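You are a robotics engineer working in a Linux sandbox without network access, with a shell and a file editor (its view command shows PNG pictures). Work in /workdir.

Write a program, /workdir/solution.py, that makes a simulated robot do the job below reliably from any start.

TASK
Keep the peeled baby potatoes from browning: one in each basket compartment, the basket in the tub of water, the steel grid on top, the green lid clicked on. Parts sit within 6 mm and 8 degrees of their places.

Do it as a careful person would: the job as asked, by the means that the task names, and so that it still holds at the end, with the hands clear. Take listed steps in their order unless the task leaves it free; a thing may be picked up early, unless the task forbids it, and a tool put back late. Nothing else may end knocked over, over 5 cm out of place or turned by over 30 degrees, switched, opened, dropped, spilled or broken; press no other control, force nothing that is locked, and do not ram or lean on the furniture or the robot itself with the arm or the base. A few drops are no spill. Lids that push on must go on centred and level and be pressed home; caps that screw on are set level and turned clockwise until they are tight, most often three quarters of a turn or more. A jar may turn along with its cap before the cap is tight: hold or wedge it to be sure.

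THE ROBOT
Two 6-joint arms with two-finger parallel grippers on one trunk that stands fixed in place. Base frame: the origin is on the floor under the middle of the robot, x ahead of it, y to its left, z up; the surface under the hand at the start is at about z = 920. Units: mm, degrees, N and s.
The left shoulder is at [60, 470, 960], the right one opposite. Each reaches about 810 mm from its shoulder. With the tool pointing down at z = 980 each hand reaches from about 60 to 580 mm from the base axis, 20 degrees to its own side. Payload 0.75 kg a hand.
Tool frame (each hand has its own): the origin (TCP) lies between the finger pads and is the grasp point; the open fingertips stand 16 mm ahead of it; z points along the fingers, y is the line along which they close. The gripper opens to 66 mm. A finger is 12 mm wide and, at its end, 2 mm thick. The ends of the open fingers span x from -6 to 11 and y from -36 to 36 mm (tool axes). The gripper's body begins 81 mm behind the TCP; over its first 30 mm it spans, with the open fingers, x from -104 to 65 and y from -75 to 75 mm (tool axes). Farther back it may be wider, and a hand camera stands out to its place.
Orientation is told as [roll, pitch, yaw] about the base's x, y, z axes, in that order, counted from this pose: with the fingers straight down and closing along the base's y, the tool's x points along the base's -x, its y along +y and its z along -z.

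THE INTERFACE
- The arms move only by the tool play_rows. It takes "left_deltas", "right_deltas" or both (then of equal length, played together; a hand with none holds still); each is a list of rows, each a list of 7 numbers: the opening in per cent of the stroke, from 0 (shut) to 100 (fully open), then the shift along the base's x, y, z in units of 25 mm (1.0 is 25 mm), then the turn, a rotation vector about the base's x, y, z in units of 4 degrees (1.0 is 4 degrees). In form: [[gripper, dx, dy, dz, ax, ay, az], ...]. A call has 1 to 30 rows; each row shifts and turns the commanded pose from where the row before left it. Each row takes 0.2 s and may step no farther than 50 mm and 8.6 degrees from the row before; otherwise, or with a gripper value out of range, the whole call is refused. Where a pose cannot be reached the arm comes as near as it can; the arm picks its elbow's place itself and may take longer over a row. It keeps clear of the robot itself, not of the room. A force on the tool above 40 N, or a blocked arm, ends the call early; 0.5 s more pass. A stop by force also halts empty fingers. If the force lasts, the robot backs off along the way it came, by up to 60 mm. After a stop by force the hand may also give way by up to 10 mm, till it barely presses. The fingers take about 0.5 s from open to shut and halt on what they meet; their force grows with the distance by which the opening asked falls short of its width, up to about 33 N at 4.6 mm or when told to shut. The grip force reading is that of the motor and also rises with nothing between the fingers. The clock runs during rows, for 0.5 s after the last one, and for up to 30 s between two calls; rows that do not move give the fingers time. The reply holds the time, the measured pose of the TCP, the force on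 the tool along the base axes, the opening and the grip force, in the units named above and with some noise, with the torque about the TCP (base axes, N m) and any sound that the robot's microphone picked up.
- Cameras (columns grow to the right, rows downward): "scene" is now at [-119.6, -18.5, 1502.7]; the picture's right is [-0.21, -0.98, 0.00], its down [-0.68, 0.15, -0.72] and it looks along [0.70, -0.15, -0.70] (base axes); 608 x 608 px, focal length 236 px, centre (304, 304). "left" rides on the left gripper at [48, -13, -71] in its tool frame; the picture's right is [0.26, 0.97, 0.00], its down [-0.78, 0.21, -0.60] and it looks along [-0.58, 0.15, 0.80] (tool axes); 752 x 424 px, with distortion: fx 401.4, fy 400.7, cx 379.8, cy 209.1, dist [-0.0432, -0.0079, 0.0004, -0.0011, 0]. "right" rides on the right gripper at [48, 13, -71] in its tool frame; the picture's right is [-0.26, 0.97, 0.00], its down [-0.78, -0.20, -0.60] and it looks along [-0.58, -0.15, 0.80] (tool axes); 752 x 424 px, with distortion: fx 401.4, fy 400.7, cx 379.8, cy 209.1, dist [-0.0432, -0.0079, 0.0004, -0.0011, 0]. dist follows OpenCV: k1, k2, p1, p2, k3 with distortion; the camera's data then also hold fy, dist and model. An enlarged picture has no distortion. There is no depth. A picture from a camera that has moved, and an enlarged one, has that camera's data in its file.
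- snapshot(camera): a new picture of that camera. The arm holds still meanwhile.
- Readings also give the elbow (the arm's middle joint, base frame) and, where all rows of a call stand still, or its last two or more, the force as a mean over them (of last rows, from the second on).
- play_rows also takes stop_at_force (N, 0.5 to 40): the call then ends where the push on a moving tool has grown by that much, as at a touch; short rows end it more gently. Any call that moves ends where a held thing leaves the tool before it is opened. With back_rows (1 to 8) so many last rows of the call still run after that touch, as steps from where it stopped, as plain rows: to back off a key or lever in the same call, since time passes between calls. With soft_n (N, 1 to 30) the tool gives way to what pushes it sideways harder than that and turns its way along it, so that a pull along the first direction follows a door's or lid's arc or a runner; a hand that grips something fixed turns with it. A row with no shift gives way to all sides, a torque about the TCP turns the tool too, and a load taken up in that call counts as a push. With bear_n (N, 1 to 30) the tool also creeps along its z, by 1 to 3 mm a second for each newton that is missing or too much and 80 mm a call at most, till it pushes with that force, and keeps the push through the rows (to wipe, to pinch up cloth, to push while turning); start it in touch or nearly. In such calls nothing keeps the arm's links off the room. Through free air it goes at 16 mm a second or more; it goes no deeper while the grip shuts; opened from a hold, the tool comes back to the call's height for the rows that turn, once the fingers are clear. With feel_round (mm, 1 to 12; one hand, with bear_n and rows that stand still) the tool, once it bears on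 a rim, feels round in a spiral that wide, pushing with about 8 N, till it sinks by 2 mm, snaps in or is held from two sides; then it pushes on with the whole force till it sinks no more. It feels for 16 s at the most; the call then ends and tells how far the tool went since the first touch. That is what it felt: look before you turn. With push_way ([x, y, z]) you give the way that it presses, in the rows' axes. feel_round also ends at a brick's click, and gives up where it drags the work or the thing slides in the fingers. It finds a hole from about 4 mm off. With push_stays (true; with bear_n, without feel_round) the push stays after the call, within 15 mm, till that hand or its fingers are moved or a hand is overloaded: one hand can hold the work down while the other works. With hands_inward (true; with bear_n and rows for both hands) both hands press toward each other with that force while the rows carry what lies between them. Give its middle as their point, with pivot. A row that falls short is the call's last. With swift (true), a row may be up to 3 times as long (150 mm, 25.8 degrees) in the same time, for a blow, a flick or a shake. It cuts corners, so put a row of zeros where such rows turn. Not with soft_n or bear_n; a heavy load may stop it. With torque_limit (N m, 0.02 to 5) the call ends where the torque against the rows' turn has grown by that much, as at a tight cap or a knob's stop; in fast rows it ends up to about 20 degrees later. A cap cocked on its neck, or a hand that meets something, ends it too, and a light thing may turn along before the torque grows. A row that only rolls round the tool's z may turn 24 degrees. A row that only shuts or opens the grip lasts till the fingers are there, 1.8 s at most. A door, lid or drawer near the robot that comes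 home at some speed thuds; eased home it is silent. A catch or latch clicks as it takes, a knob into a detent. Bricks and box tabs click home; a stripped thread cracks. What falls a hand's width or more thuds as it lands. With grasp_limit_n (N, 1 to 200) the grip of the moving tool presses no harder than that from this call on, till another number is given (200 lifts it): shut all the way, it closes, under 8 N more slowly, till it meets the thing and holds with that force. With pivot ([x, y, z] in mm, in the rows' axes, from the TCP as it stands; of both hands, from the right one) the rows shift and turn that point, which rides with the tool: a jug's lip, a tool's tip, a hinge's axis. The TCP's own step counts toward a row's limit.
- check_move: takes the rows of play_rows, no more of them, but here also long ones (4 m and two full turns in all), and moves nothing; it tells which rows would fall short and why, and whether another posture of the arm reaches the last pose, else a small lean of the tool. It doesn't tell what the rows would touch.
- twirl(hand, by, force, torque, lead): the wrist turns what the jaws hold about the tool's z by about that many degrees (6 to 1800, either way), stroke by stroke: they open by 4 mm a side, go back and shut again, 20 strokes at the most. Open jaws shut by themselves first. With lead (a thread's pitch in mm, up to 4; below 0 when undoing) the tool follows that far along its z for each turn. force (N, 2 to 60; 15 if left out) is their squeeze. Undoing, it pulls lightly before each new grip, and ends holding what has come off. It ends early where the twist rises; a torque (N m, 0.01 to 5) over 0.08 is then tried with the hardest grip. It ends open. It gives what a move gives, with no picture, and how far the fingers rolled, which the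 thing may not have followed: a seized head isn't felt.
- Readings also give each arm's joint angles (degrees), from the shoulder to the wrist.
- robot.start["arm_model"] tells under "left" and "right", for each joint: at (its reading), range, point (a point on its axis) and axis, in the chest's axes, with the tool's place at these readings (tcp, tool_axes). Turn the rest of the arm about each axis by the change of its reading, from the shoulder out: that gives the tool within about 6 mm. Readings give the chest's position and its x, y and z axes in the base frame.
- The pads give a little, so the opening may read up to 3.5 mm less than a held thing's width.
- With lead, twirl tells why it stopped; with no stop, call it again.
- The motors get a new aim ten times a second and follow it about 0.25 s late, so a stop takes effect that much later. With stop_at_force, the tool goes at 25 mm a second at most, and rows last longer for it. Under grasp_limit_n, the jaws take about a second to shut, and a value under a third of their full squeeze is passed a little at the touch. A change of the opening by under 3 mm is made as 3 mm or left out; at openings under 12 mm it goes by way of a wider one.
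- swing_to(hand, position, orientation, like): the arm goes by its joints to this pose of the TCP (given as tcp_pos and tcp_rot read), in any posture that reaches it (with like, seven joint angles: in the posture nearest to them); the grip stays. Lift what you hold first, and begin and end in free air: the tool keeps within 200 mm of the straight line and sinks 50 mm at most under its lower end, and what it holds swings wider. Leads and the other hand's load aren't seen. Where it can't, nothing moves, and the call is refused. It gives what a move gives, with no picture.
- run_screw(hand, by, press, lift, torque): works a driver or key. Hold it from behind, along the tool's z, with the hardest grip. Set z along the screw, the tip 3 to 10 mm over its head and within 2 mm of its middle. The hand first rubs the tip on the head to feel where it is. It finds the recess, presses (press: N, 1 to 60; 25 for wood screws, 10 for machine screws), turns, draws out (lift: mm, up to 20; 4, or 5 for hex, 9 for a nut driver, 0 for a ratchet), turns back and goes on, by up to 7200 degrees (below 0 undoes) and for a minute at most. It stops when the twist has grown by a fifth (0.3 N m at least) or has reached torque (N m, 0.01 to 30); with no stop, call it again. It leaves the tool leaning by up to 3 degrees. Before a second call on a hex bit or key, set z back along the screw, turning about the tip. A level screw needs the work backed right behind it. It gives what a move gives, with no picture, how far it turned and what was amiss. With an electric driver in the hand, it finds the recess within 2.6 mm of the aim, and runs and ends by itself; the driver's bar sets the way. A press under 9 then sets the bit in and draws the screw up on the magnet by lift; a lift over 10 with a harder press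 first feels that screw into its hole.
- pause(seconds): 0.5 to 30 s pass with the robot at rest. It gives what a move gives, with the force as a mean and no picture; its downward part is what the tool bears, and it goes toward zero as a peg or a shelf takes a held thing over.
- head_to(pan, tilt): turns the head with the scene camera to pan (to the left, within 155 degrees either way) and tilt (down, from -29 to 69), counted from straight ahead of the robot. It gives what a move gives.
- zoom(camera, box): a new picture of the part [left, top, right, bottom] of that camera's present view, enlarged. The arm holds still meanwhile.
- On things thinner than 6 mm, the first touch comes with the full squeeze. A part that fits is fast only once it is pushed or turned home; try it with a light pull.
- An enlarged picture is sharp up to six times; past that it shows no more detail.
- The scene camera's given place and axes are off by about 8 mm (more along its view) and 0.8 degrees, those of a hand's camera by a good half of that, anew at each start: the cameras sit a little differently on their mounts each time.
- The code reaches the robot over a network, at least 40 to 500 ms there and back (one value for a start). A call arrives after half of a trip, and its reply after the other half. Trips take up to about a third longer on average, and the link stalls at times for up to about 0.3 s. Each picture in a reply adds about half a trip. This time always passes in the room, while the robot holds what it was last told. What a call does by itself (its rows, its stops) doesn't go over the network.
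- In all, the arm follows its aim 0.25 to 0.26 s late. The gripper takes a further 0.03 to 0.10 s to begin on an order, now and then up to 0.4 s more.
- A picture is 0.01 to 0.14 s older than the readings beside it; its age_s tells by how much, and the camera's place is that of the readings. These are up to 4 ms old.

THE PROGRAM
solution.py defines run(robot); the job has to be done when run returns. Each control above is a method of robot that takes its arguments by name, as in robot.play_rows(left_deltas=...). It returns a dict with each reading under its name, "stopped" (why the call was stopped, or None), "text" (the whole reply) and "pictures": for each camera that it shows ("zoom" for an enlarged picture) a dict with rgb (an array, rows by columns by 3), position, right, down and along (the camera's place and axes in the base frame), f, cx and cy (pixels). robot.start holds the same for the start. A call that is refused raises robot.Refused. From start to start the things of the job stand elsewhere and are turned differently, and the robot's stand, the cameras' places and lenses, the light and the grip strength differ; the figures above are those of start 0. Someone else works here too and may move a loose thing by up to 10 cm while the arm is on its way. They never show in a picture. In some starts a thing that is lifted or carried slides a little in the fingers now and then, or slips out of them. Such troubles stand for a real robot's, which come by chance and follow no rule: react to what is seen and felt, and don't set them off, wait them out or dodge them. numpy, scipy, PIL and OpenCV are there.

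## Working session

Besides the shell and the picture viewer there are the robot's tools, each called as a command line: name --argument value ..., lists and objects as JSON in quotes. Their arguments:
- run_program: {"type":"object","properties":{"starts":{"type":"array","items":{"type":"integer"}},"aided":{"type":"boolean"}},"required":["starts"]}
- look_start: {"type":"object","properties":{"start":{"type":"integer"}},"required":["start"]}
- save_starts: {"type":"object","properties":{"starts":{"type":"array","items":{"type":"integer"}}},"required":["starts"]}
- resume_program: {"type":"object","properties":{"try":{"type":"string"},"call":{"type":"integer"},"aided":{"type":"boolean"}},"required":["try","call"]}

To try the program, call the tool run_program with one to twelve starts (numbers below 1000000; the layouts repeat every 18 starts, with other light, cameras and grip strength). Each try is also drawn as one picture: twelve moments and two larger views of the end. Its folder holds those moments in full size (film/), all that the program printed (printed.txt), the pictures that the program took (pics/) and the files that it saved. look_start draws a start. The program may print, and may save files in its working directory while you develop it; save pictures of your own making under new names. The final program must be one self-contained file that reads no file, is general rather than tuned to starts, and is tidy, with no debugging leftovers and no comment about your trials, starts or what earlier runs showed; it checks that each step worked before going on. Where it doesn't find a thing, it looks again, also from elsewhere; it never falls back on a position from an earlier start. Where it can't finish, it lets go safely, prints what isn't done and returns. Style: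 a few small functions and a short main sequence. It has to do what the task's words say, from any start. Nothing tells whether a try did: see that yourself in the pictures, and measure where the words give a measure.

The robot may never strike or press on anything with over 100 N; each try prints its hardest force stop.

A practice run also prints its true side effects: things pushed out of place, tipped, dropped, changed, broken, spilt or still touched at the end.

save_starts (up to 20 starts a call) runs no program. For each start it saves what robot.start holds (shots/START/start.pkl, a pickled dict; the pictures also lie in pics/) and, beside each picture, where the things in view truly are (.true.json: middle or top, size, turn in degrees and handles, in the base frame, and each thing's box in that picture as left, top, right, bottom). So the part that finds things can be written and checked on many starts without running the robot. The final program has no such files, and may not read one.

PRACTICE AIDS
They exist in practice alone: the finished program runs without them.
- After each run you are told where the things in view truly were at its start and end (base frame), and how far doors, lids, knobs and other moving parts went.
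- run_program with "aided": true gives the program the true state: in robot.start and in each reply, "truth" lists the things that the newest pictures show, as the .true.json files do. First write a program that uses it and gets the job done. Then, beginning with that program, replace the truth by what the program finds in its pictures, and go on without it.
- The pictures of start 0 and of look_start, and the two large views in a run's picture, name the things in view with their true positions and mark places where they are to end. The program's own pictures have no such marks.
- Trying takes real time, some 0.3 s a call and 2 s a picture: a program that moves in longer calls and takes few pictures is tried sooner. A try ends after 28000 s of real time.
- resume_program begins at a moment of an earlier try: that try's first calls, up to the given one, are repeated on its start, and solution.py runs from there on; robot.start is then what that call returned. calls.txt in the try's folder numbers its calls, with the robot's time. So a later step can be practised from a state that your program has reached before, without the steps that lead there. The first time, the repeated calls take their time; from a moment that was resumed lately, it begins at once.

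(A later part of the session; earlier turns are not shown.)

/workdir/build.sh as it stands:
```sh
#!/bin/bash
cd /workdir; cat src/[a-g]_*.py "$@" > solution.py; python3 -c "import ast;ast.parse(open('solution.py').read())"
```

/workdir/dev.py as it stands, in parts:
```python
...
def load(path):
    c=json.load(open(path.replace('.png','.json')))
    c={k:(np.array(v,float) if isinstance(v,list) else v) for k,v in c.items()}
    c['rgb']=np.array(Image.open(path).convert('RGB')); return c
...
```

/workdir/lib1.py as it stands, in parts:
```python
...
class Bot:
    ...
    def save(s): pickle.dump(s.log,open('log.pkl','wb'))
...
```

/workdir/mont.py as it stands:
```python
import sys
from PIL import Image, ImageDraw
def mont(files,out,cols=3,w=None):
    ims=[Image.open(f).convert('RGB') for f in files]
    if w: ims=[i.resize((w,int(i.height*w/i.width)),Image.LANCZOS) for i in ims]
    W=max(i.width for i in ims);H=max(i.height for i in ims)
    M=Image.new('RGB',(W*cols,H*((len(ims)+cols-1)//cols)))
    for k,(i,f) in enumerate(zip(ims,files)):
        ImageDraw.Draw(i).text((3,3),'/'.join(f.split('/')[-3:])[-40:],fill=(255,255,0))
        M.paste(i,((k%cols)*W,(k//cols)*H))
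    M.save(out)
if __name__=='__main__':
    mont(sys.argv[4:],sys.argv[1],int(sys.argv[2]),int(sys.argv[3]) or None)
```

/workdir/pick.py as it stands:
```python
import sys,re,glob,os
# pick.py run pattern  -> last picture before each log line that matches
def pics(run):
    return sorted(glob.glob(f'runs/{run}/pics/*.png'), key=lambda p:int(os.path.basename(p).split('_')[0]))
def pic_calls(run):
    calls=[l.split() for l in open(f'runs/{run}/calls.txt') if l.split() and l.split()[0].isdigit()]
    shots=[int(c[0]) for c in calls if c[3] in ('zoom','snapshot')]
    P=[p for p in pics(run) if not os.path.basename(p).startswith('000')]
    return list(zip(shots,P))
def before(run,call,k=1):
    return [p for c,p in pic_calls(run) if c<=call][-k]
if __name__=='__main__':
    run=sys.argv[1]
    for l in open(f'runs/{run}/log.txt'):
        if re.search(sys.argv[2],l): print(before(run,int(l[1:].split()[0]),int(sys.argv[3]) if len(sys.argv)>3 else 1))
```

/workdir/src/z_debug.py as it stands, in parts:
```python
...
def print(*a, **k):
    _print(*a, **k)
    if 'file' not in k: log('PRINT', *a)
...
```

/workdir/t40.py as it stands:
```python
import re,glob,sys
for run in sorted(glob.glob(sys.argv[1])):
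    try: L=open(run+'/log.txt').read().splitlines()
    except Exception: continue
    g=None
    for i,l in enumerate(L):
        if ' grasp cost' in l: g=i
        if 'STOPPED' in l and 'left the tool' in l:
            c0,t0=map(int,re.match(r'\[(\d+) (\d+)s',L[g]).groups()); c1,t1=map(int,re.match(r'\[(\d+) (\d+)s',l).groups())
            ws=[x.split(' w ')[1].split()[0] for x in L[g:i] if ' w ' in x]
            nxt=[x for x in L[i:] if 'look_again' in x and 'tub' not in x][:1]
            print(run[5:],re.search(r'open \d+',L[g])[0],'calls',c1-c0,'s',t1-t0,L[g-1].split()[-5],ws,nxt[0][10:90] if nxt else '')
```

```bash
cd /workdir && python3 t40.py 'runs/018*' | cut -c1-200; grep -n "plan_drop\|free_compartments\|crossing\|grip " runs/018_start245/log.txt | cut -c1-210 | head -40; python3 mont.py tmp/m.png 3 400 $(python3 pick.py 018_start245 'free_compartments') $(python3 pick.py 018_start245 'find_post 0' | head -1)
```

```text
018_start227 open 44 calls 2 s 3 width ['15.0']  look_again basket moved 24.6 [527.6 130.  919.8] tilt 0.0 yaw -3 (1 calls 1.7s)
018_start228 open 56 calls 4 s 7 width ['25.3', '25.3', '25.3']  look_again grid moved 27.2 [504.2  79.8 926.3] tilt 4.4 yaw 0 (1 calls 1.4s)
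018_start240 open 56 calls 3 s 5 width ['25.5']  look_again grid moved 73.2 [489.1 -71.7 920.1] tilt 0.0 yaw -0 (1 calls 2.3s)
66:[48 120s] free_compartments [0, 1, 2, 3] (2 calls 3.4s)
71:[52 133s] crossing [369.9  75.1 944.8] from [373.7  76.3 941. ] near [368.6  73.3 941. ] turn 44 44 match 0.99 truth [(365, 77, 945, 3)] (0 calls 0.0s)
74:[59 144s] grip left width 37.6 (1 calls 4.2s)
77:[62 148s] plan_drop cost 14.7 left [29.8 31.3 58.4] lean 19 to -3 x -150 open 45 end None (0 calls 0.0s)
85:[75 171s] grip left width 45.6 (1 calls 2.4s)
90:[83 183s] free_compartments [1, 2, 3] (2 calls 4.4s)
95:[87 194s] crossing [356.  161.6 944.4] from [358.7 163.7 941. ] near [355.1 159.3 941. ] turn 32 28 match 0.98 truth [(354, 164, 945, 3)] (0 calls 0.0s)
98:[94 204s] grip left width 37.4 (1 calls 3.3s)
101:[97 208s] plan_drop cost 14.9 left [-31.7  32.2  60.6] lean 8 to -60 x 120 open 45 end None (0 calls 0.0s)
109:[107 224s] grip left width 45.4 (1 calls 3.5s)
114:[115 237s] free_compartments [2, 3] (2 calls 3.6s)
119:[120 248s] crossing [386.8   1.4 943.5] from [389.5   1.7 941. ] near [386.5  -0.5 941. ] turn 80 80 match 0.99 truth [(382, 2, 945, 3)] (0 calls 0.0s)
122:[130 262s] grip left width 38.2 (1 calls 3.6s)
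125:[133 267s] plan_drop cost 14.1 left [ 26.6 -30.1  58.6] lean 24 to -30 x 150 open 45 end None (0 calls 0.0s)
133:[144 283s] grip left width 46.2 (1 calls 3.5s)
138:[152 296s] free_compartments [2] (2 calls 3.6s)
143:[157 309s] crossing [341.4 -88.9 941.5] from [341.5 -88.7 941. ] near [342.3 -89.5 941. ] turn 152 152 match 0.99 truth [(335, -85, 945, 3)] (0 calls 0.0s)
146:[164 319s] grip left width 36.8 (1 calls 3.6s)
149:[167 324s] plan_drop cost 15.2 left [-32.5 -31.2  54.1] lean 13 to -7 x -135 open 45 end None (0 calls 0.0s)
157:[178 341s] grip left width 44.7 (1 calls 3.9s)
162:[186 353s] free_compartments [] (2 calls 4.1s)
168:[190 353s] free_compartments [] (2 calls 3.7s)
178:[201 377s] grip left width 13.0 (1 calls 3.4s)
196:[221 407s] grip left width 27.1 (1 calls 3.3s)
205:[232 422s] free_compartments [] (2 calls 3.8s)
214:[242 443s] grip right width 13.0 (1 calls 3.8s)
238:[278 492s] grip right width 27.3 (1 calls 5.6s)
257:[300 527s] grip right width 25.2 (1 calls 4.0s)
278:[328 566s] grip right width 39.1 (1 calls 6.8s)
296:[348 599s] grip right width 29.2 (1 calls 3.1s)
319:[380 644s] grip right width 43.0 (1 calls 4.5s)
```

View /workdir/tmp/m.png

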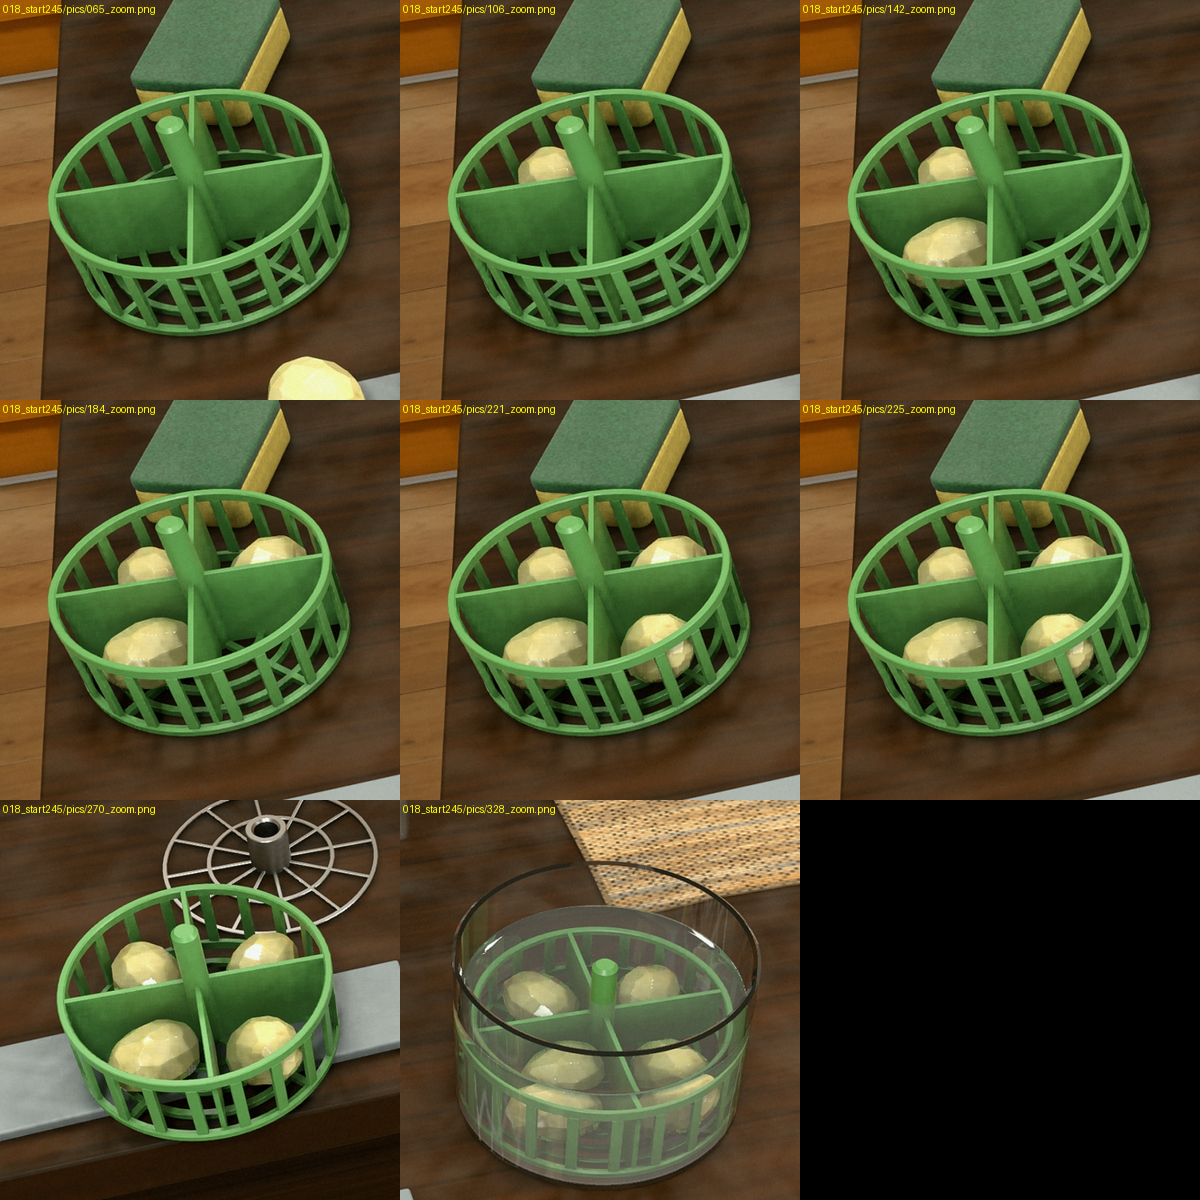

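```bash
cd /workdir && ./build.sh && cmp solution.py tmp/solution_clean1.py && echo same
```

```text
same
```

run_program --starts '[1016,2007,3016,4009,5018,6010,7024,8011,9017,10020,11019,12023]'

```text
start 1016: the program ran to its end; ended at 612 s after 417 calls; force stops 0; side effects: none; picture: runs/019_start1016/film.png
truly, at the start (base frame, mm): soaking basket middle [455.0, 315.0, 963.0], turned -90.0 degrees; baby potato middle [318.0, 340.0, 945.0], turned -4.0 degrees; baby potato middle [325.0, 281.0, 945.0], turned -13.0 degrees; baby potato middle [323.0, 190.0, 945.0], turned -178.0 degrees; baby potato middle [281.0, 122.0, 939.0], turned -105.0 degrees; steel sinker grid middle [480.0, 137.0, 934.0], turned -91.0 degrees; soaking tub lid middle [421.0, -309.0, 938.0], turned -105.0 degrees; narrow prep board middle [322.0, 228.0, 924.0], turned -88.0 degrees; glass soaking tub middle [395.0, -40.0, 970.0], turned -90.0 degrees; measuring jug middle [630.0, 100.0, 992.0], turned -90.0 degrees; sponge middle [620.0, 320.0, 936.0]; cloth drawer middle [459.0, -300.0, 781.0], slid to 0.0 (shut 0.0, open 350.0); peeled potato middle [690.0, -581.0, 982.0], turned -71.0 degrees
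truly, at the end (base frame, mm): steel sinker grid middle [395.0, -41.0, 990.0], turned -87.0 degrees; soaking tub lid middle [395.0, -40.0, 1031.0], turned -105.0 degrees; narrow prep board middle [322.0, 228.0, 924.0], turned -88.0 degrees; peeled potato middle [690.0, -581.0, 982.0], turned -71.0 degrees; sponge middle [620.0, 320.0, 936.0]
truly, parts that move: cloth drawer slides from 0 (shut) to 350 (open) mm: 0 at the start, 0 to 0 on the way, 0 at the end
Starting the step anew: the grid is not where it was.
Done: the potatoes are under water, under the grid and the lid.

start 2007: the program ran to its end; ended at 627 s after 432 calls; force stops 0; side effects: none; picture: runs/019_start2007/film.png
truly, at the start (base frame, mm): soaking basket middle [497.0, 265.0, 963.0], turned -88.0 degrees; baby potato middle [332.0, 291.0, 941.0], turned -14.0 degrees; baby potato middle [347.0, 202.0, 945.0], turned -146.0 degrees; baby potato middle [323.0, 133.0, 938.0], turned -27.0 degrees; baby potato middle [366.0, 50.0, 945.0], turned -53.0 degrees; steel sinker grid middle [496.0, 82.0, 934.0], turned -91.0 degrees; soaking tub lid middle [462.0, -385.0, 938.0], turned -39.0 degrees; narrow prep board middle [372.0, 180.0, 924.0], turned -90.0 degrees; glass soaking tub middle [445.0, -90.0, 970.0], turned -90.0 degrees
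truly, at the end (base frame, mm): steel sinker grid middle [445.0, -91.0, 990.0], turned -71.0 degrees; soaking tub lid middle [445.0, -90.0, 1031.0], turned -38.0 degrees; narrow prep board middle [371.0, 174.0, 924.0], turned -90.0 degrees
truly, parts that move: cloth drawer slides from 0 (shut) to 350 (open) mm: 0 at the start, 0 to 0 on the way, 0 at the end
Done: the potatoes are under water, under the grid and the lid.

start 3016: the program ran to its end; ended at 560 s after 386 calls; force stops 0; side effects: none; picture: runs/019_start3016/film.png
truly, at the start (base frame, mm): soaking basket middle [505.0, 265.0, 963.0], turned -90.0 degrees; baby potato middle [372.0, 292.0, 945.0], turned -6.0 degrees; baby potato middle [390.0, 214.0, 945.0], turned 7.0 degrees; baby potato middle [327.0, 120.0, 938.0], turned -116.0 degrees; baby potato middle [390.0, 41.0, 945.0], turned -111.0 degrees; steel sinker grid middle [521.0, 104.0, 934.0], turned -89.0 degrees; soaking tub lid middle [474.0, -375.0, 938.0], turned -160.0 degrees; glass soaking tub middle [445.0, -90.0, 970.0], turned -90.0 degrees; narrow prep board middle [372.0, 180.0, 924.0], turned -90.0 degrees
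truly, at the end (base frame, mm): steel sinker grid middle [446.0, -89.0, 990.0], turned -104.0 degrees; soaking tub lid middle [445.0, -90.0, 1031.0], turned -160.0 degrees; narrow prep board middle [372.0, 180.0, 924.0], turned -90.0 degrees
truly, parts that move: cloth drawer slides from 0 (shut) to 350 (open) mm: 0 at the start, 0 to 0 on the way, 0 at the end
Done: the potatoes are under water, under the grid and the lid.

start 4009: the program ran to its end; ended at 624 s after 431 calls; force stops 0; side effects: none; picture: runs/019_start4009/film.png
truly, at the start (base frame, mm): soaking basket middle [503.0, 267.0, 963.0], turned -92.0 degrees; baby potato middle [357.0, 310.0, 945.0], turned -5.0 degrees; baby potato middle [358.0, 236.0, 945.0], turned 8.0 degrees; baby potato middle [360.0, 160.0, 945.0], turned -179.0 degrees; baby potato middle [360.0, 88.0, 945.0], turned -11.0 degrees; steel sinker grid middle [510.0, 97.0, 934.0], turned -87.0 degrees; soaking tub lid middle [460.0, -424.0, 938.0], turned -41.0 degrees; glass soaking tub middle [445.0, -90.0, 970.0], turned -90.0 degrees; narrow prep board middle [359.0, 198.0, 924.0], turned -89.0 degrees
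truly, at the end (base frame, mm): steel sinker grid middle [448.0, -90.0, 990.0], turned -68.0 degrees; soaking tub lid middle [445.0, -90.0, 1031.0], turned -41.0 degrees; narrow prep board middle [359.0, 198.0, 924.0], turned -89.0 degrees
truly, parts that move: cloth drawer slides from 0 (shut) to 350 (open) mm: 0 at the start, 0 to 0 on the way, 0 at the end
Done: the potatoes are under water, under the grid and the lid.

start 5018: the program ran to its end; ended at 823 s after 484 calls; force stops 0; side effects: none; picture: runs/019_start5018/film.png
truly, at the start (base frame, mm): soaking basket middle [567.0, 322.0, 963.0], turned -89.0 degrees; baby potato middle [445.0, 364.0, 945.0], turned 82.0 degrees; baby potato middle [440.0, 249.0, 945.0], turned -176.0 degrees; baby potato middle [422.0, 192.0, 945.0], turned 180.0 degrees; baby potato middle [428.0, 85.0, 945.0], turned -72.0 degrees; steel sinker grid middle [585.0, 154.0, 934.0], turned -91.0 degrees; soaking tub lid middle [461.0, -268.0, 938.0], turned -135.0 degrees
truly, at the end (base frame, mm): steel sinker grid middle [495.0, -40.0, 990.0], turned -94.0 degrees; soaking tub lid middle [495.0, -40.0, 1031.0], turned -136.0 degrees; narrow prep board middle [422.0, 230.0, 924.0], turned -90.0 degrees
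truly, parts that move: cloth drawer slides from 0 (shut) to 350 (open) mm: 0 at the start, 0 to 0 on the way, 0 at the end
Starting the step anew: the left arm stopped: it fell short.
Starting the step anew: the lid is not where it was.
Done: the potatoes are under water, under the grid and the lid.

start 6010: the program ran to its end; ended at 768 s after 475 calls; force stops 0; side effects: none; picture: runs/019_start6010/film.png
truly, at the start (base frame, mm): soaking basket middle [514.0, 272.0, 963.0], turned -93.0 degrees; baby potato middle [380.0, 292.0, 945.0], turned -10.0 degrees; baby potato middle [374.0, 202.0, 945.0], turned -18.0 degrees; baby potato middle [370.0, 142.0, 945.0], turned 176.0 degrees; baby potato middle [346.0, 81.0, 945.0], turned -83.0 degrees; steel sinker grid middle [499.0, 91.0, 934.0], turned -91.0 degrees; soaking tub lid middle [464.0, -370.0, 938.0], turned 57.0 degrees; narrow prep board middle [372.0, 180.0, 924.0], turned -94.0 degrees; glass soaking tub middle [445.0, -90.0, 970.0], turned -90.0 degrees
truly, at the end (base frame, mm): steel sinker grid middle [446.0, -89.0, 990.0], turned -76.0 degrees; soaking tub lid middle [445.0, -90.0, 1031.0], turned 57.0 degrees; narrow prep board middle [372.0, 180.0, 924.0], turned -94.0 degrees
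truly, parts that move: cloth drawer slides from 0 (shut) to 350 (open) mm: 0 at the start, 0 to 0 on the way, 0 at the end
Starting the step anew: the left arm stopped: stopped in row 4 (left hand): the held thing left the tool; the commanded pose is now the measured one.
Done: the potatoes are under water, under the grid and the lid.

start 7024: the program ran to its end; ended at 659 s after 444 calls; force stops 0; side effects: none; picture: runs/019_start7024/film.png
truly, at the start (base frame, mm): soaking basket middle [557.0, 339.0, 963.0], turned -101.0 degrees; baby potato middle [368.0, 330.0, 939.0], turned -90.0 degrees; baby potato middle [413.0, 250.0, 945.0], turned 8.0 degrees; baby potato middle [416.0, 174.0, 945.0], turned -179.0 degrees; baby potato middle [541.0, -183.0, 936.0], turned -39.0 degrees; steel sinker grid middle [563.0, 140.0, 934.0], turned -83.0 degrees; soaking tub lid middle [512.0, -370.0, 938.0], turned 19.0 degrees; narrow prep board middle [414.0, 212.0, 924.0], turned -89.0 degrees; glass soaking tub middle [495.0, -40.0, 970.0], turned -90.0 degrees
truly, at the end (base frame, mm): steel sinker grid middle [496.0, -39.0, 990.0], turned -85.0 degrees; soaking tub lid middle [495.0, -40.0, 1031.0], turned 19.0 degrees; narrow prep board middle [414.0, 212.0, 924.0], turned -89.0 degrees
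truly, parts that move: cloth drawer slides from 0 (shut) to 350 (open) mm: 0 at the start, 0 to 0 on the way, 0 at the end
Done: the potatoes are under water, under the grid and the lid.

start 8011: the program ran to its end; ended at 669 s after 464 calls; force stops 0; side effects: none; picture: runs/019_start8011/film.png
truly, at the start (base frame, mm): soaking basket middle [455.0, 115.0, 963.0], turned -90.0 degrees; baby potato middle [296.0, 148.0, 945.0], turned -96.0 degrees; baby potato middle [278.0, -283.0, 936.0], turned -90.0 degrees; baby potato middle [326.0, -13.0, 945.0], turned -175.0 degrees; steel sinker grid middle [478.0, -50.0, 934.0], turned -95.0 degrees; soaking tub lid middle [407.0, -460.0, 938.0], turned -106.0 degrees; glass soaking tub middle [395.0, -240.0, 970.0], turned -90.0 degrees; cloth drawer middle [459.0, -500.0, 781.0], slid to 0.0 (shut 0.0, open 350.0)
truly, at the end (base frame, mm): soaking basket middle [398.0, -241.0, 969.0], turned -88.0 degrees; baby potato middle [375.0, -269.0, 946.0], turned -123.0 degrees; baby potato middle [431.0, -271.0, 947.0], turned 115.0 degrees; baby potato middle [434.0, -216.0, 946.0], turned 38.0 degrees; steel sinker grid middle [398.0, -241.0, 990.0], turned -95.0 degrees; soaking tub lid middle [395.0, -240.0, 1031.0], turned -106.0 degrees; glass soaking tub middle [395.0, -240.0, 970.0], turned -90.0 degrees; cloth drawer middle [459.0, -500.0, 781.0], slid to 0.0 (shut 0.0, open 350.0)
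truly, parts that move: cloth drawer slides from 0 (shut) to 350 (open) mm: 0 at the start, 0 to 0 on the way, 0 at the end
Done: the potatoes are under water, under the grid and the lid.

start 9017: the program ran to its end; ended at 688 s after 457 calls; force stops 0; side effects: none; picture: runs/019_start9017/film.png
truly, at the start (base frame, mm): soaking basket middle [471.0, 319.0, 963.0], turned -90.0 degrees; baby potato middle [314.0, 331.0, 945.0], turned -1.0 degrees; baby potato middle [320.0, 257.0, 945.0], turned 12.0 degrees; baby potato middle [282.0, 151.0, 938.0], turned -35.0 degrees; steel sinker grid middle [477.0, 154.0, 934.0], turned -87.0 degrees; soaking tub lid middle [421.0, -284.0, 938.0], turned -58.0 degrees; narrow prep board middle [324.0, 220.0, 924.0], turned -85.0 degrees; glass soaking tub middle [395.0, -40.0, 970.0], turned -90.0 degrees; measuring jug middle [630.0, 100.0, 992.0], turned -90.0 degrees; sponge middle [620.0, 320.0, 936.0]; peeled potato middle [690.0, -581.0, 982.0], turned -71.0 degrees; cloth drawer middle [459.0, -300.0, 781.0], slid to 0.0 (shut 0.0, open 350.0)
truly, at the end (base frame, mm): steel sinker grid middle [396.0, -40.0, 990.0], turned -88.0 degrees; soaking tub lid middle [394.0, -40.0, 1031.0], turned -58.0 degrees; narrow prep board middle [324.0, 220.0, 924.0], turned -85.0 degrees; peeled potato middle [690.0, -581.0, 982.0], turned -71.0 degrees; sponge middle [620.0, 320.0, 936.0]
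truly, parts that move: cloth drawer slides from 0 (shut) to 350 (open) mm: 0 at the start, 0 to 0 on the way, 0 at the end
Done: the potatoes are under water, under the grid and the lid.

start 10020: the program ran to its end; ended at 783 s after 514 calls; force stops 0; side effects: none; picture: runs/019_start10020/film.png
truly, at the start (base frame, mm): soaking basket middle [562.0, 258.0, 963.0], turned -85.0 degrees; baby potato middle [377.0, 270.0, 939.0], turned -54.0 degrees; baby potato middle [369.0, 202.0, 936.0], turned 104.0 degrees; baby potato middle [426.0, 143.0, 945.0], turned 179.0 degrees; baby potato middle [437.0, 43.0, 945.0], turned 91.0 degrees; steel sinker grid middle [550.0, 85.0, 934.0], turned -88.0 degrees; soaking tub lid middle [531.0, -403.0, 938.0], turned -171.0 degrees; narrow prep board middle [426.0, 181.0, 924.0], turned -91.0 degrees; glass soaking tub middle [495.0, -90.0, 970.0], turned -90.0 degrees
truly, at the end (base frame, mm): steel sinker grid middle [495.0, -90.0, 990.0], turned -106.0 degrees; soaking tub lid middle [495.0, -90.0, 1031.0], turned -171.0 degrees; narrow prep board middle [426.0, 181.0, 924.0], turned -90.0 degrees
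truly, parts that move: cloth drawer slides from 0 (shut) to 350 (open) mm: 0 at the start, 0 to 0 on the way, 0 at the end
Done: the potatoes are under water, under the grid and the lid.

start 11019: the program ran to its end; ended at 565 s after 387 calls; force stops 0; side effects: none; picture: runs/019_start11019/film.png
truly, at the start (base frame, mm): soaking basket middle [523.0, 265.0, 963.0], turned -89.0 degrees; baby potato middle [375.0, 307.0, 945.0], turned -8.0 degrees; baby potato middle [315.0, 227.0, 936.0], turned 64.0 degrees; baby potato middle [320.0, 113.0, 937.0], turned -80.0 degrees; baby potato middle [344.0, 48.0, 945.0], turned -4.0 degrees; steel sinker grid middle [512.0, 88.0, 934.0], turned -92.0 degrees; soaking tub lid middle [449.0, -315.0, 938.0], turned -109.0 degrees; narrow prep board middle [371.0, 195.0, 924.0], turned -92.0 degrees; glass soaking tub middle [445.0, -90.0, 970.0], turned -90.0 degrees
truly, at the end (base frame, mm): steel sinker grid middle [444.0, -89.0, 990.0], turned -92.0 degrees; soaking tub lid middle [444.0, -89.0, 1031.0], turned -110.0 degrees; narrow prep board middle [366.0, 199.0, 924.0], turned -92.0 degrees
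truly, parts that move: cloth drawer slides from 0 (shut) to 350 (open) mm: 0 at the start, 0 to 0 on the way, 0 at the end
Done: the potatoes are under water, under the grid and the lid.

start 12023: the program ran to its end; ended at 705 s after 449 calls; force stops 0; side effects: none; picture: runs/019_start12023/film.png
truly, at the start (base frame, mm): soaking basket middle [471.0, 319.0, 963.0], turned -90.0 degrees; baby potato middle [314.0, 331.0, 945.0], turned -1.0 degrees; baby potato middle [320.0, 257.0, 945.0], turned 12.0 degrees; baby potato middle [282.0, 151.0, 938.0], turned -35.0 degrees; steel sinker grid middle [477.0, 154.0, 934.0], turned -87.0 degrees; soaking tub lid middle [421.0, -284.0, 938.0], turned -58.0 degrees; narrow prep board middle [324.0, 220.0, 924.0], turned -85.0 degrees; glass soaking tub middle [395.0, -40.0, 970.0], turned -90.0 degrees; measuring jug middle [630.0, 100.0, 992.0], turned -90.0 degrees; sponge middle [620.0, 320.0, 936.0]; peeled potato middle [690.0, -581.0, 982.0], turned -71.0 degrees; cloth drawer middle [459.0, -300.0, 781.0], slid to 0.0 (shut 0.0, open 350.0)
truly, at the end (base frame, mm): steel sinker grid middle [396.0, -39.0, 990.0], turned -88.0 degrees; soaking tub lid middle [394.0, -40.0, 1031.0], turned -55.0 degrees; narrow prep board middle [324.0, 220.0, 924.0], turned -85.0 degrees; peeled potato middle [690.0, -581.0, 982.0], turned -71.0 degrees; sponge middle [620.0, 320.0, 936.0]
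truly, parts that move: cloth drawer slides from 0 (shut) to 350 (open) mm: 0 at the start, 0 to 0 on the way, 0 at the end
Done: the potatoes are under water, under the grid and the lid.
```

```bash
cd /workdir && python3 check.py tmp/check19.png runs/019_*; grep -n swing_to runs/019_start5018/calls.txt runs/019_start6010/calls.txt
```

```text
runs/019_start5018/calls.txt:2:2 4.8 s swing_to
runs/019_start5018/calls.txt:3:3 6.1 s swing_to
runs/019_start5018/calls.txt:324:324 572.2 s swing_to
runs/019_start6010/calls.txt:2:2 6.5 s swing_to
runs/019_start6010/calls.txt:4:4 13.3 s swing_to
runs/019_start6010/calls.txt:222:222 406.0 s swing_to
```

View /workdir/tmp/check19.png

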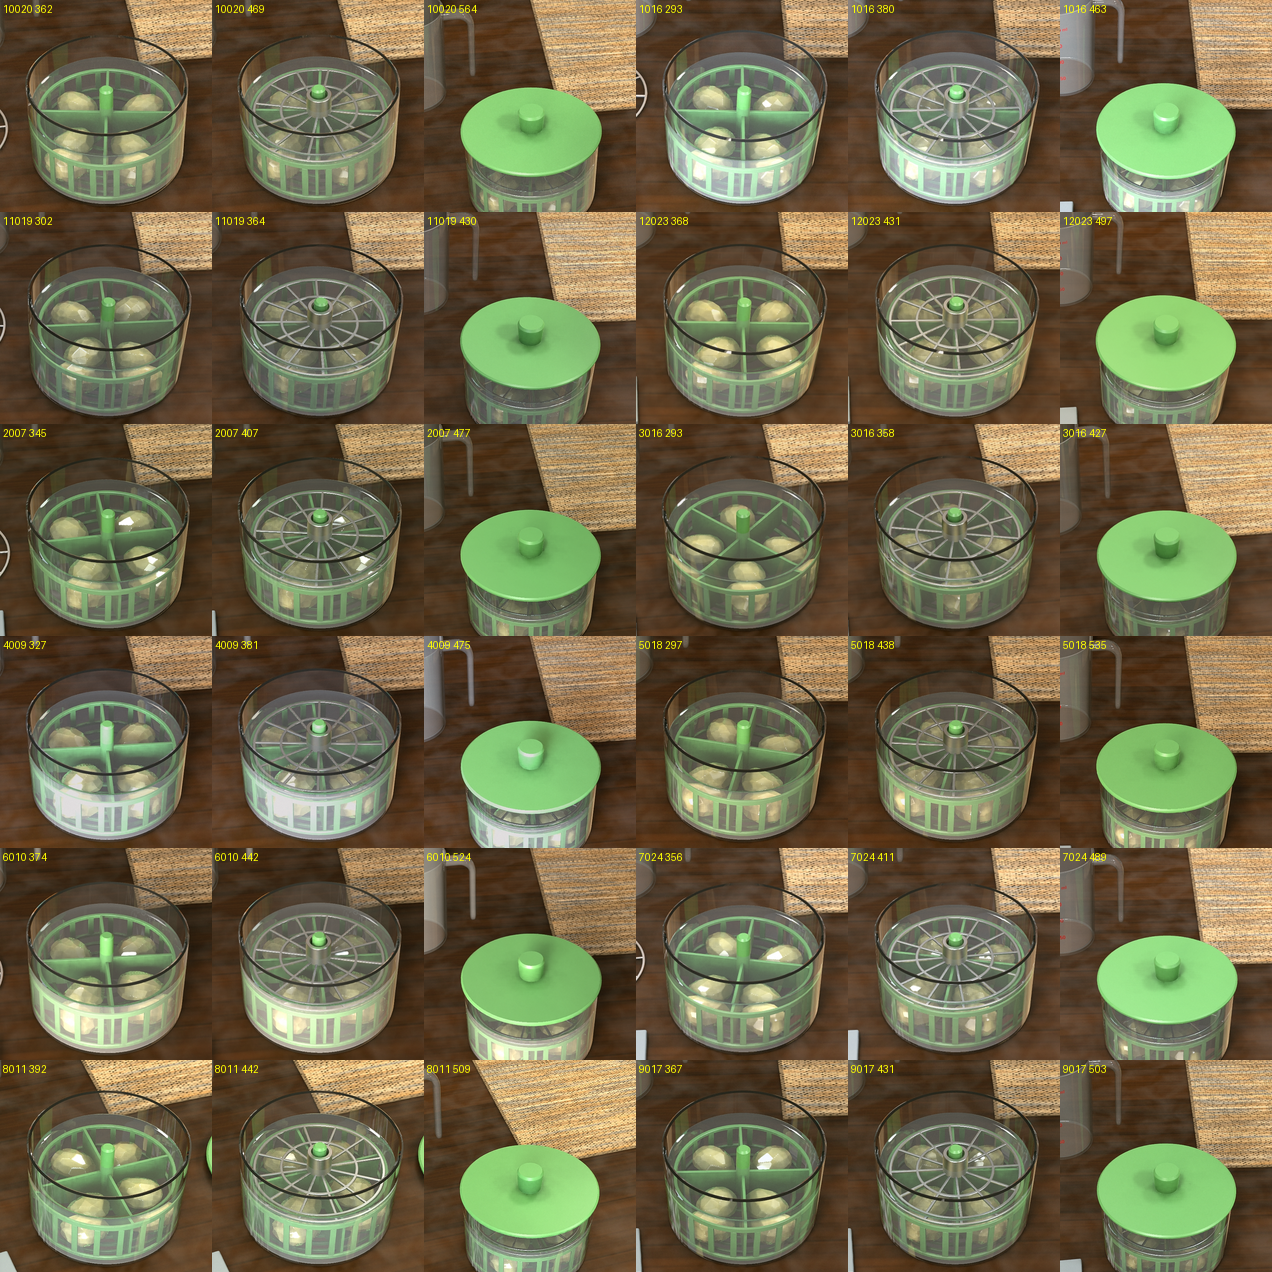

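```bash
cd /workdir && python3 - <<'E'
from pick import *
from PIL import Image,ImageDraw
sel=[(c,p) for c,p in pic_calls('019_start5018') if 262<c<345]+[(c,p) for c,p in pic_calls('019_start6010') if 185<c<232]
W=180; M=Image.new('RGB',(7*W,W*((len(sel)+6)//7)))
for k,(c,p) in enumerate(sel):
    im=Image.open(p).convert('RGB'); im.thumbnail((W,W)); ImageDraw.Draw(im).text((3,3),p[14:18]+' '+str(c),fill='yellow'); M.paste(im,(k%7*W,k//7*W))
M.save('tmp/m.png'); print(len(sel))
E
sed -n 268,326p runs/019_start5018/calls.txt | awk '{printf "%s:%s%s ", $1,$2,($4=="play_rows"?"":"("$4")")}'; ls runs/019_start5018/film
```

```text
24
268:484.8 269:486.5 270:488.2 271:489.9 272:491.5 273:493.2 274:494.9 275:496.6 276:498.2 277:500.0 278:501.7 279:503.4 280:505.0 281:506.7 282:508.4 283:510.1 284:510.4(zoom) 285:511.0(zoom) 286:512.6 287:513.9 288:515.1 289:516.4 290:517.6 291:518.9 292:520.2 293:521.5 294:521.9(zoom) 295:523.5 296:523.8(zoom) 297:525.4 298:526.6 299:528.1 300:529.8 301:531.5 302:533.1 303:534.8 304:536.5 305:538.1 306:539.8 307:541.5 308:543.1 309:544.8 310:546.6 311:548.5 312:550.1 313:551.5 314:552.7 315:554.4 316:555.7 317:557.2 318:558.7 319:560.2 320:561.7 321:563.1 322:564.7 323:571.0 324:572.2(swing_to) 325:572.6(zoom) 326:573.2(zoom) 00_0s.png
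01_37s.png
02_67s.png
03_116s.png
04_146s.png
05_208s.png
06_260s.png
07_370s.png
08_457s.png
09_627s.png
10_734s.png
11_823s.png
```

View /workdir/tmp/m.png

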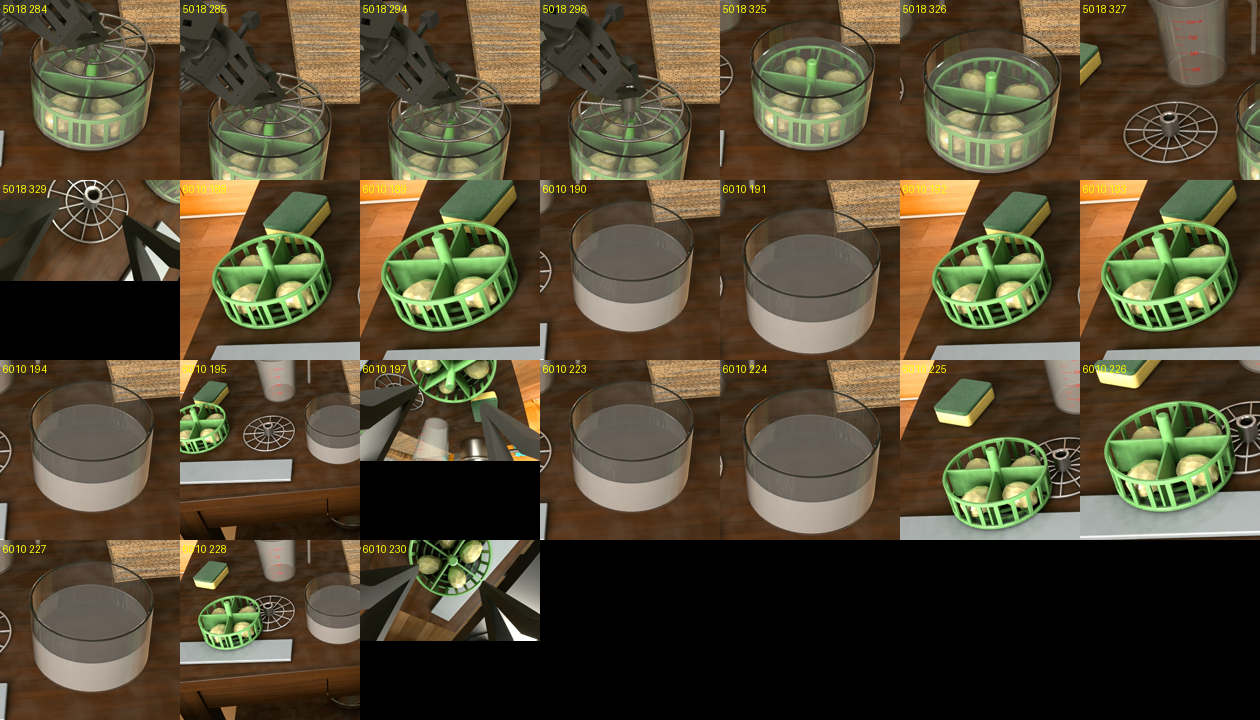

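```bash
cd /workdir && cat > t44.py <<'E'
import pickle,glob,numpy as np
np.set_printoptions(precision=0,suppress=True,linewidth=200)
rows=[]
for r in sorted(glob.glob('runs/01[468]_*')):
    S=pickle.load(open(r+'/servo.pkl','rb'))
    d=np.array([np.abs(a-q) for s,a,q,F,T in S]); k=d.max(1).argmax()
    rows.append((d.max(),r[5:],int(r.split('start')[1])%18,k,len(S),S[k][0],S[k][1],S[k][2]))
for x in sorted(rows,key=lambda x:-x[0])[:10]: print(round(x[0],1),*x[1:])
E
python3 t44.py; grep -A32 "look_again grid" runs/016_start194/log.txt | tail -34 | grep "plan_step\|swing\|settle\|line_up" | cut -c1-190
```

```text
4.3 014_start141 15 277 451 left [ 12. -21.  91.   1. 108.  14.] [ 11. -18.  87.   2. 111.  14.]
4.2 016_start166 4 278 386 left [ -47.   39.   34.  -10.   62. -162.] [ -47.   44.   31.  -10.   64. -163.]
3.5 014_start107 17 277 373 left [-57.  30.  47.   0.  71.  -2.] [-57.  33.  46.   0.  72.  -2.]
3.4 018_start222 6 168 305 right [ 56.  24.  43.   4. 101.  -5.] [ 56.  23.  46.   4. 100.  -5.]
3.4 018_start228 12 383 434 right [42. 27. 50. -2. 75.  4.] [42. 30. 48. -2. 77.  3.]
3.3 014_start94 4 259 352 left [ -46.   36.   45.  -17.   53. -154.] [ -46.   39.   44.  -16.   55. -154.]
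3.3 014_start130 4 210 357 left [ -46.   29.   50.  -17.   45. -156.] [ -46.   32.   50.  -16.   46. -157.]
3.2 014_start132 6 250 362 right [-15. -21.  90.   3. 109. -15.] [-15. -19.  87.   3. 110. -15.]
3.2 016_start188 8 226 332 left [-58.  30.  48.   2.  67.   5.] [-58.  34.  47.   3.  67.   5.]
3.1 018_start233 17 221 341 left [-55.  21.  62.  -5.  55.   7.] [-55.  25.  61.  -5.  55.   8.]
[271 527s] plan_step cost 4.1 left [-0.7  4.2 23.2] lean 45 to -80 x -80 open 56 end [504.7 -44.3 975.6] tilt 0.0 yaw 15 (0 calls 0.2s)
[272 538s] swing left [584.9 200.5 989.4] lean 45 to -80 x -80 q [ -15.   32.   67.  -43.   66. -100.] miss [ 0.6 -2.1  0.9 -0.3 -0.   0.2] (1 calls 9.4s)
[272 538s] settle left miss [ 0.6 -2.1  0.9 -0.3 -0.   0.2] trim [0. 0. 0. 0. 0. 0.] (0 calls 0.0s)
[279 547s] settle left miss [-0.8  0.   0.9 -0.  -0.  -0.3] trim [ 0.1  0.1 -0.  -0.3 -0.3  0.1] (0 calls 0.0s)
[295 575s] settle left miss [-0.7  0.2 -0.2  0.1  0.1  0. ] trim [ 0.   0.1 -0.5 -0.1  0.1 -0.1] (0 calls 0.0s)
[296 575s] line_up miss [-0.   0.1 -0.2  0.1  0.2  0. ] (1 calls 3.8s)
[298 579s] settle left miss [ 0.4 -0.4  0.4 -0.1  0.   0. ] trim [-0.  -0.1 -0.6 -0.   0.1 -0.1] (0 calls 0.0s)
[304 588s] settle left miss [-0.3  0.4 -1.4  0.3  0.2 -0.3] trim [ 0.1 -0.1 -0.1 -0.  -0.2  0.1] (0 calls 0.0s)
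[315 611s] swing left [ 300.  517. 1160.] lean 0 to 0 x 180 q [ 11. -20.  92.   1. 109.  12.] miss [-1.   1.7 -0.1 -0.1  0.2 -0.2] (2 calls 14.4s)
```

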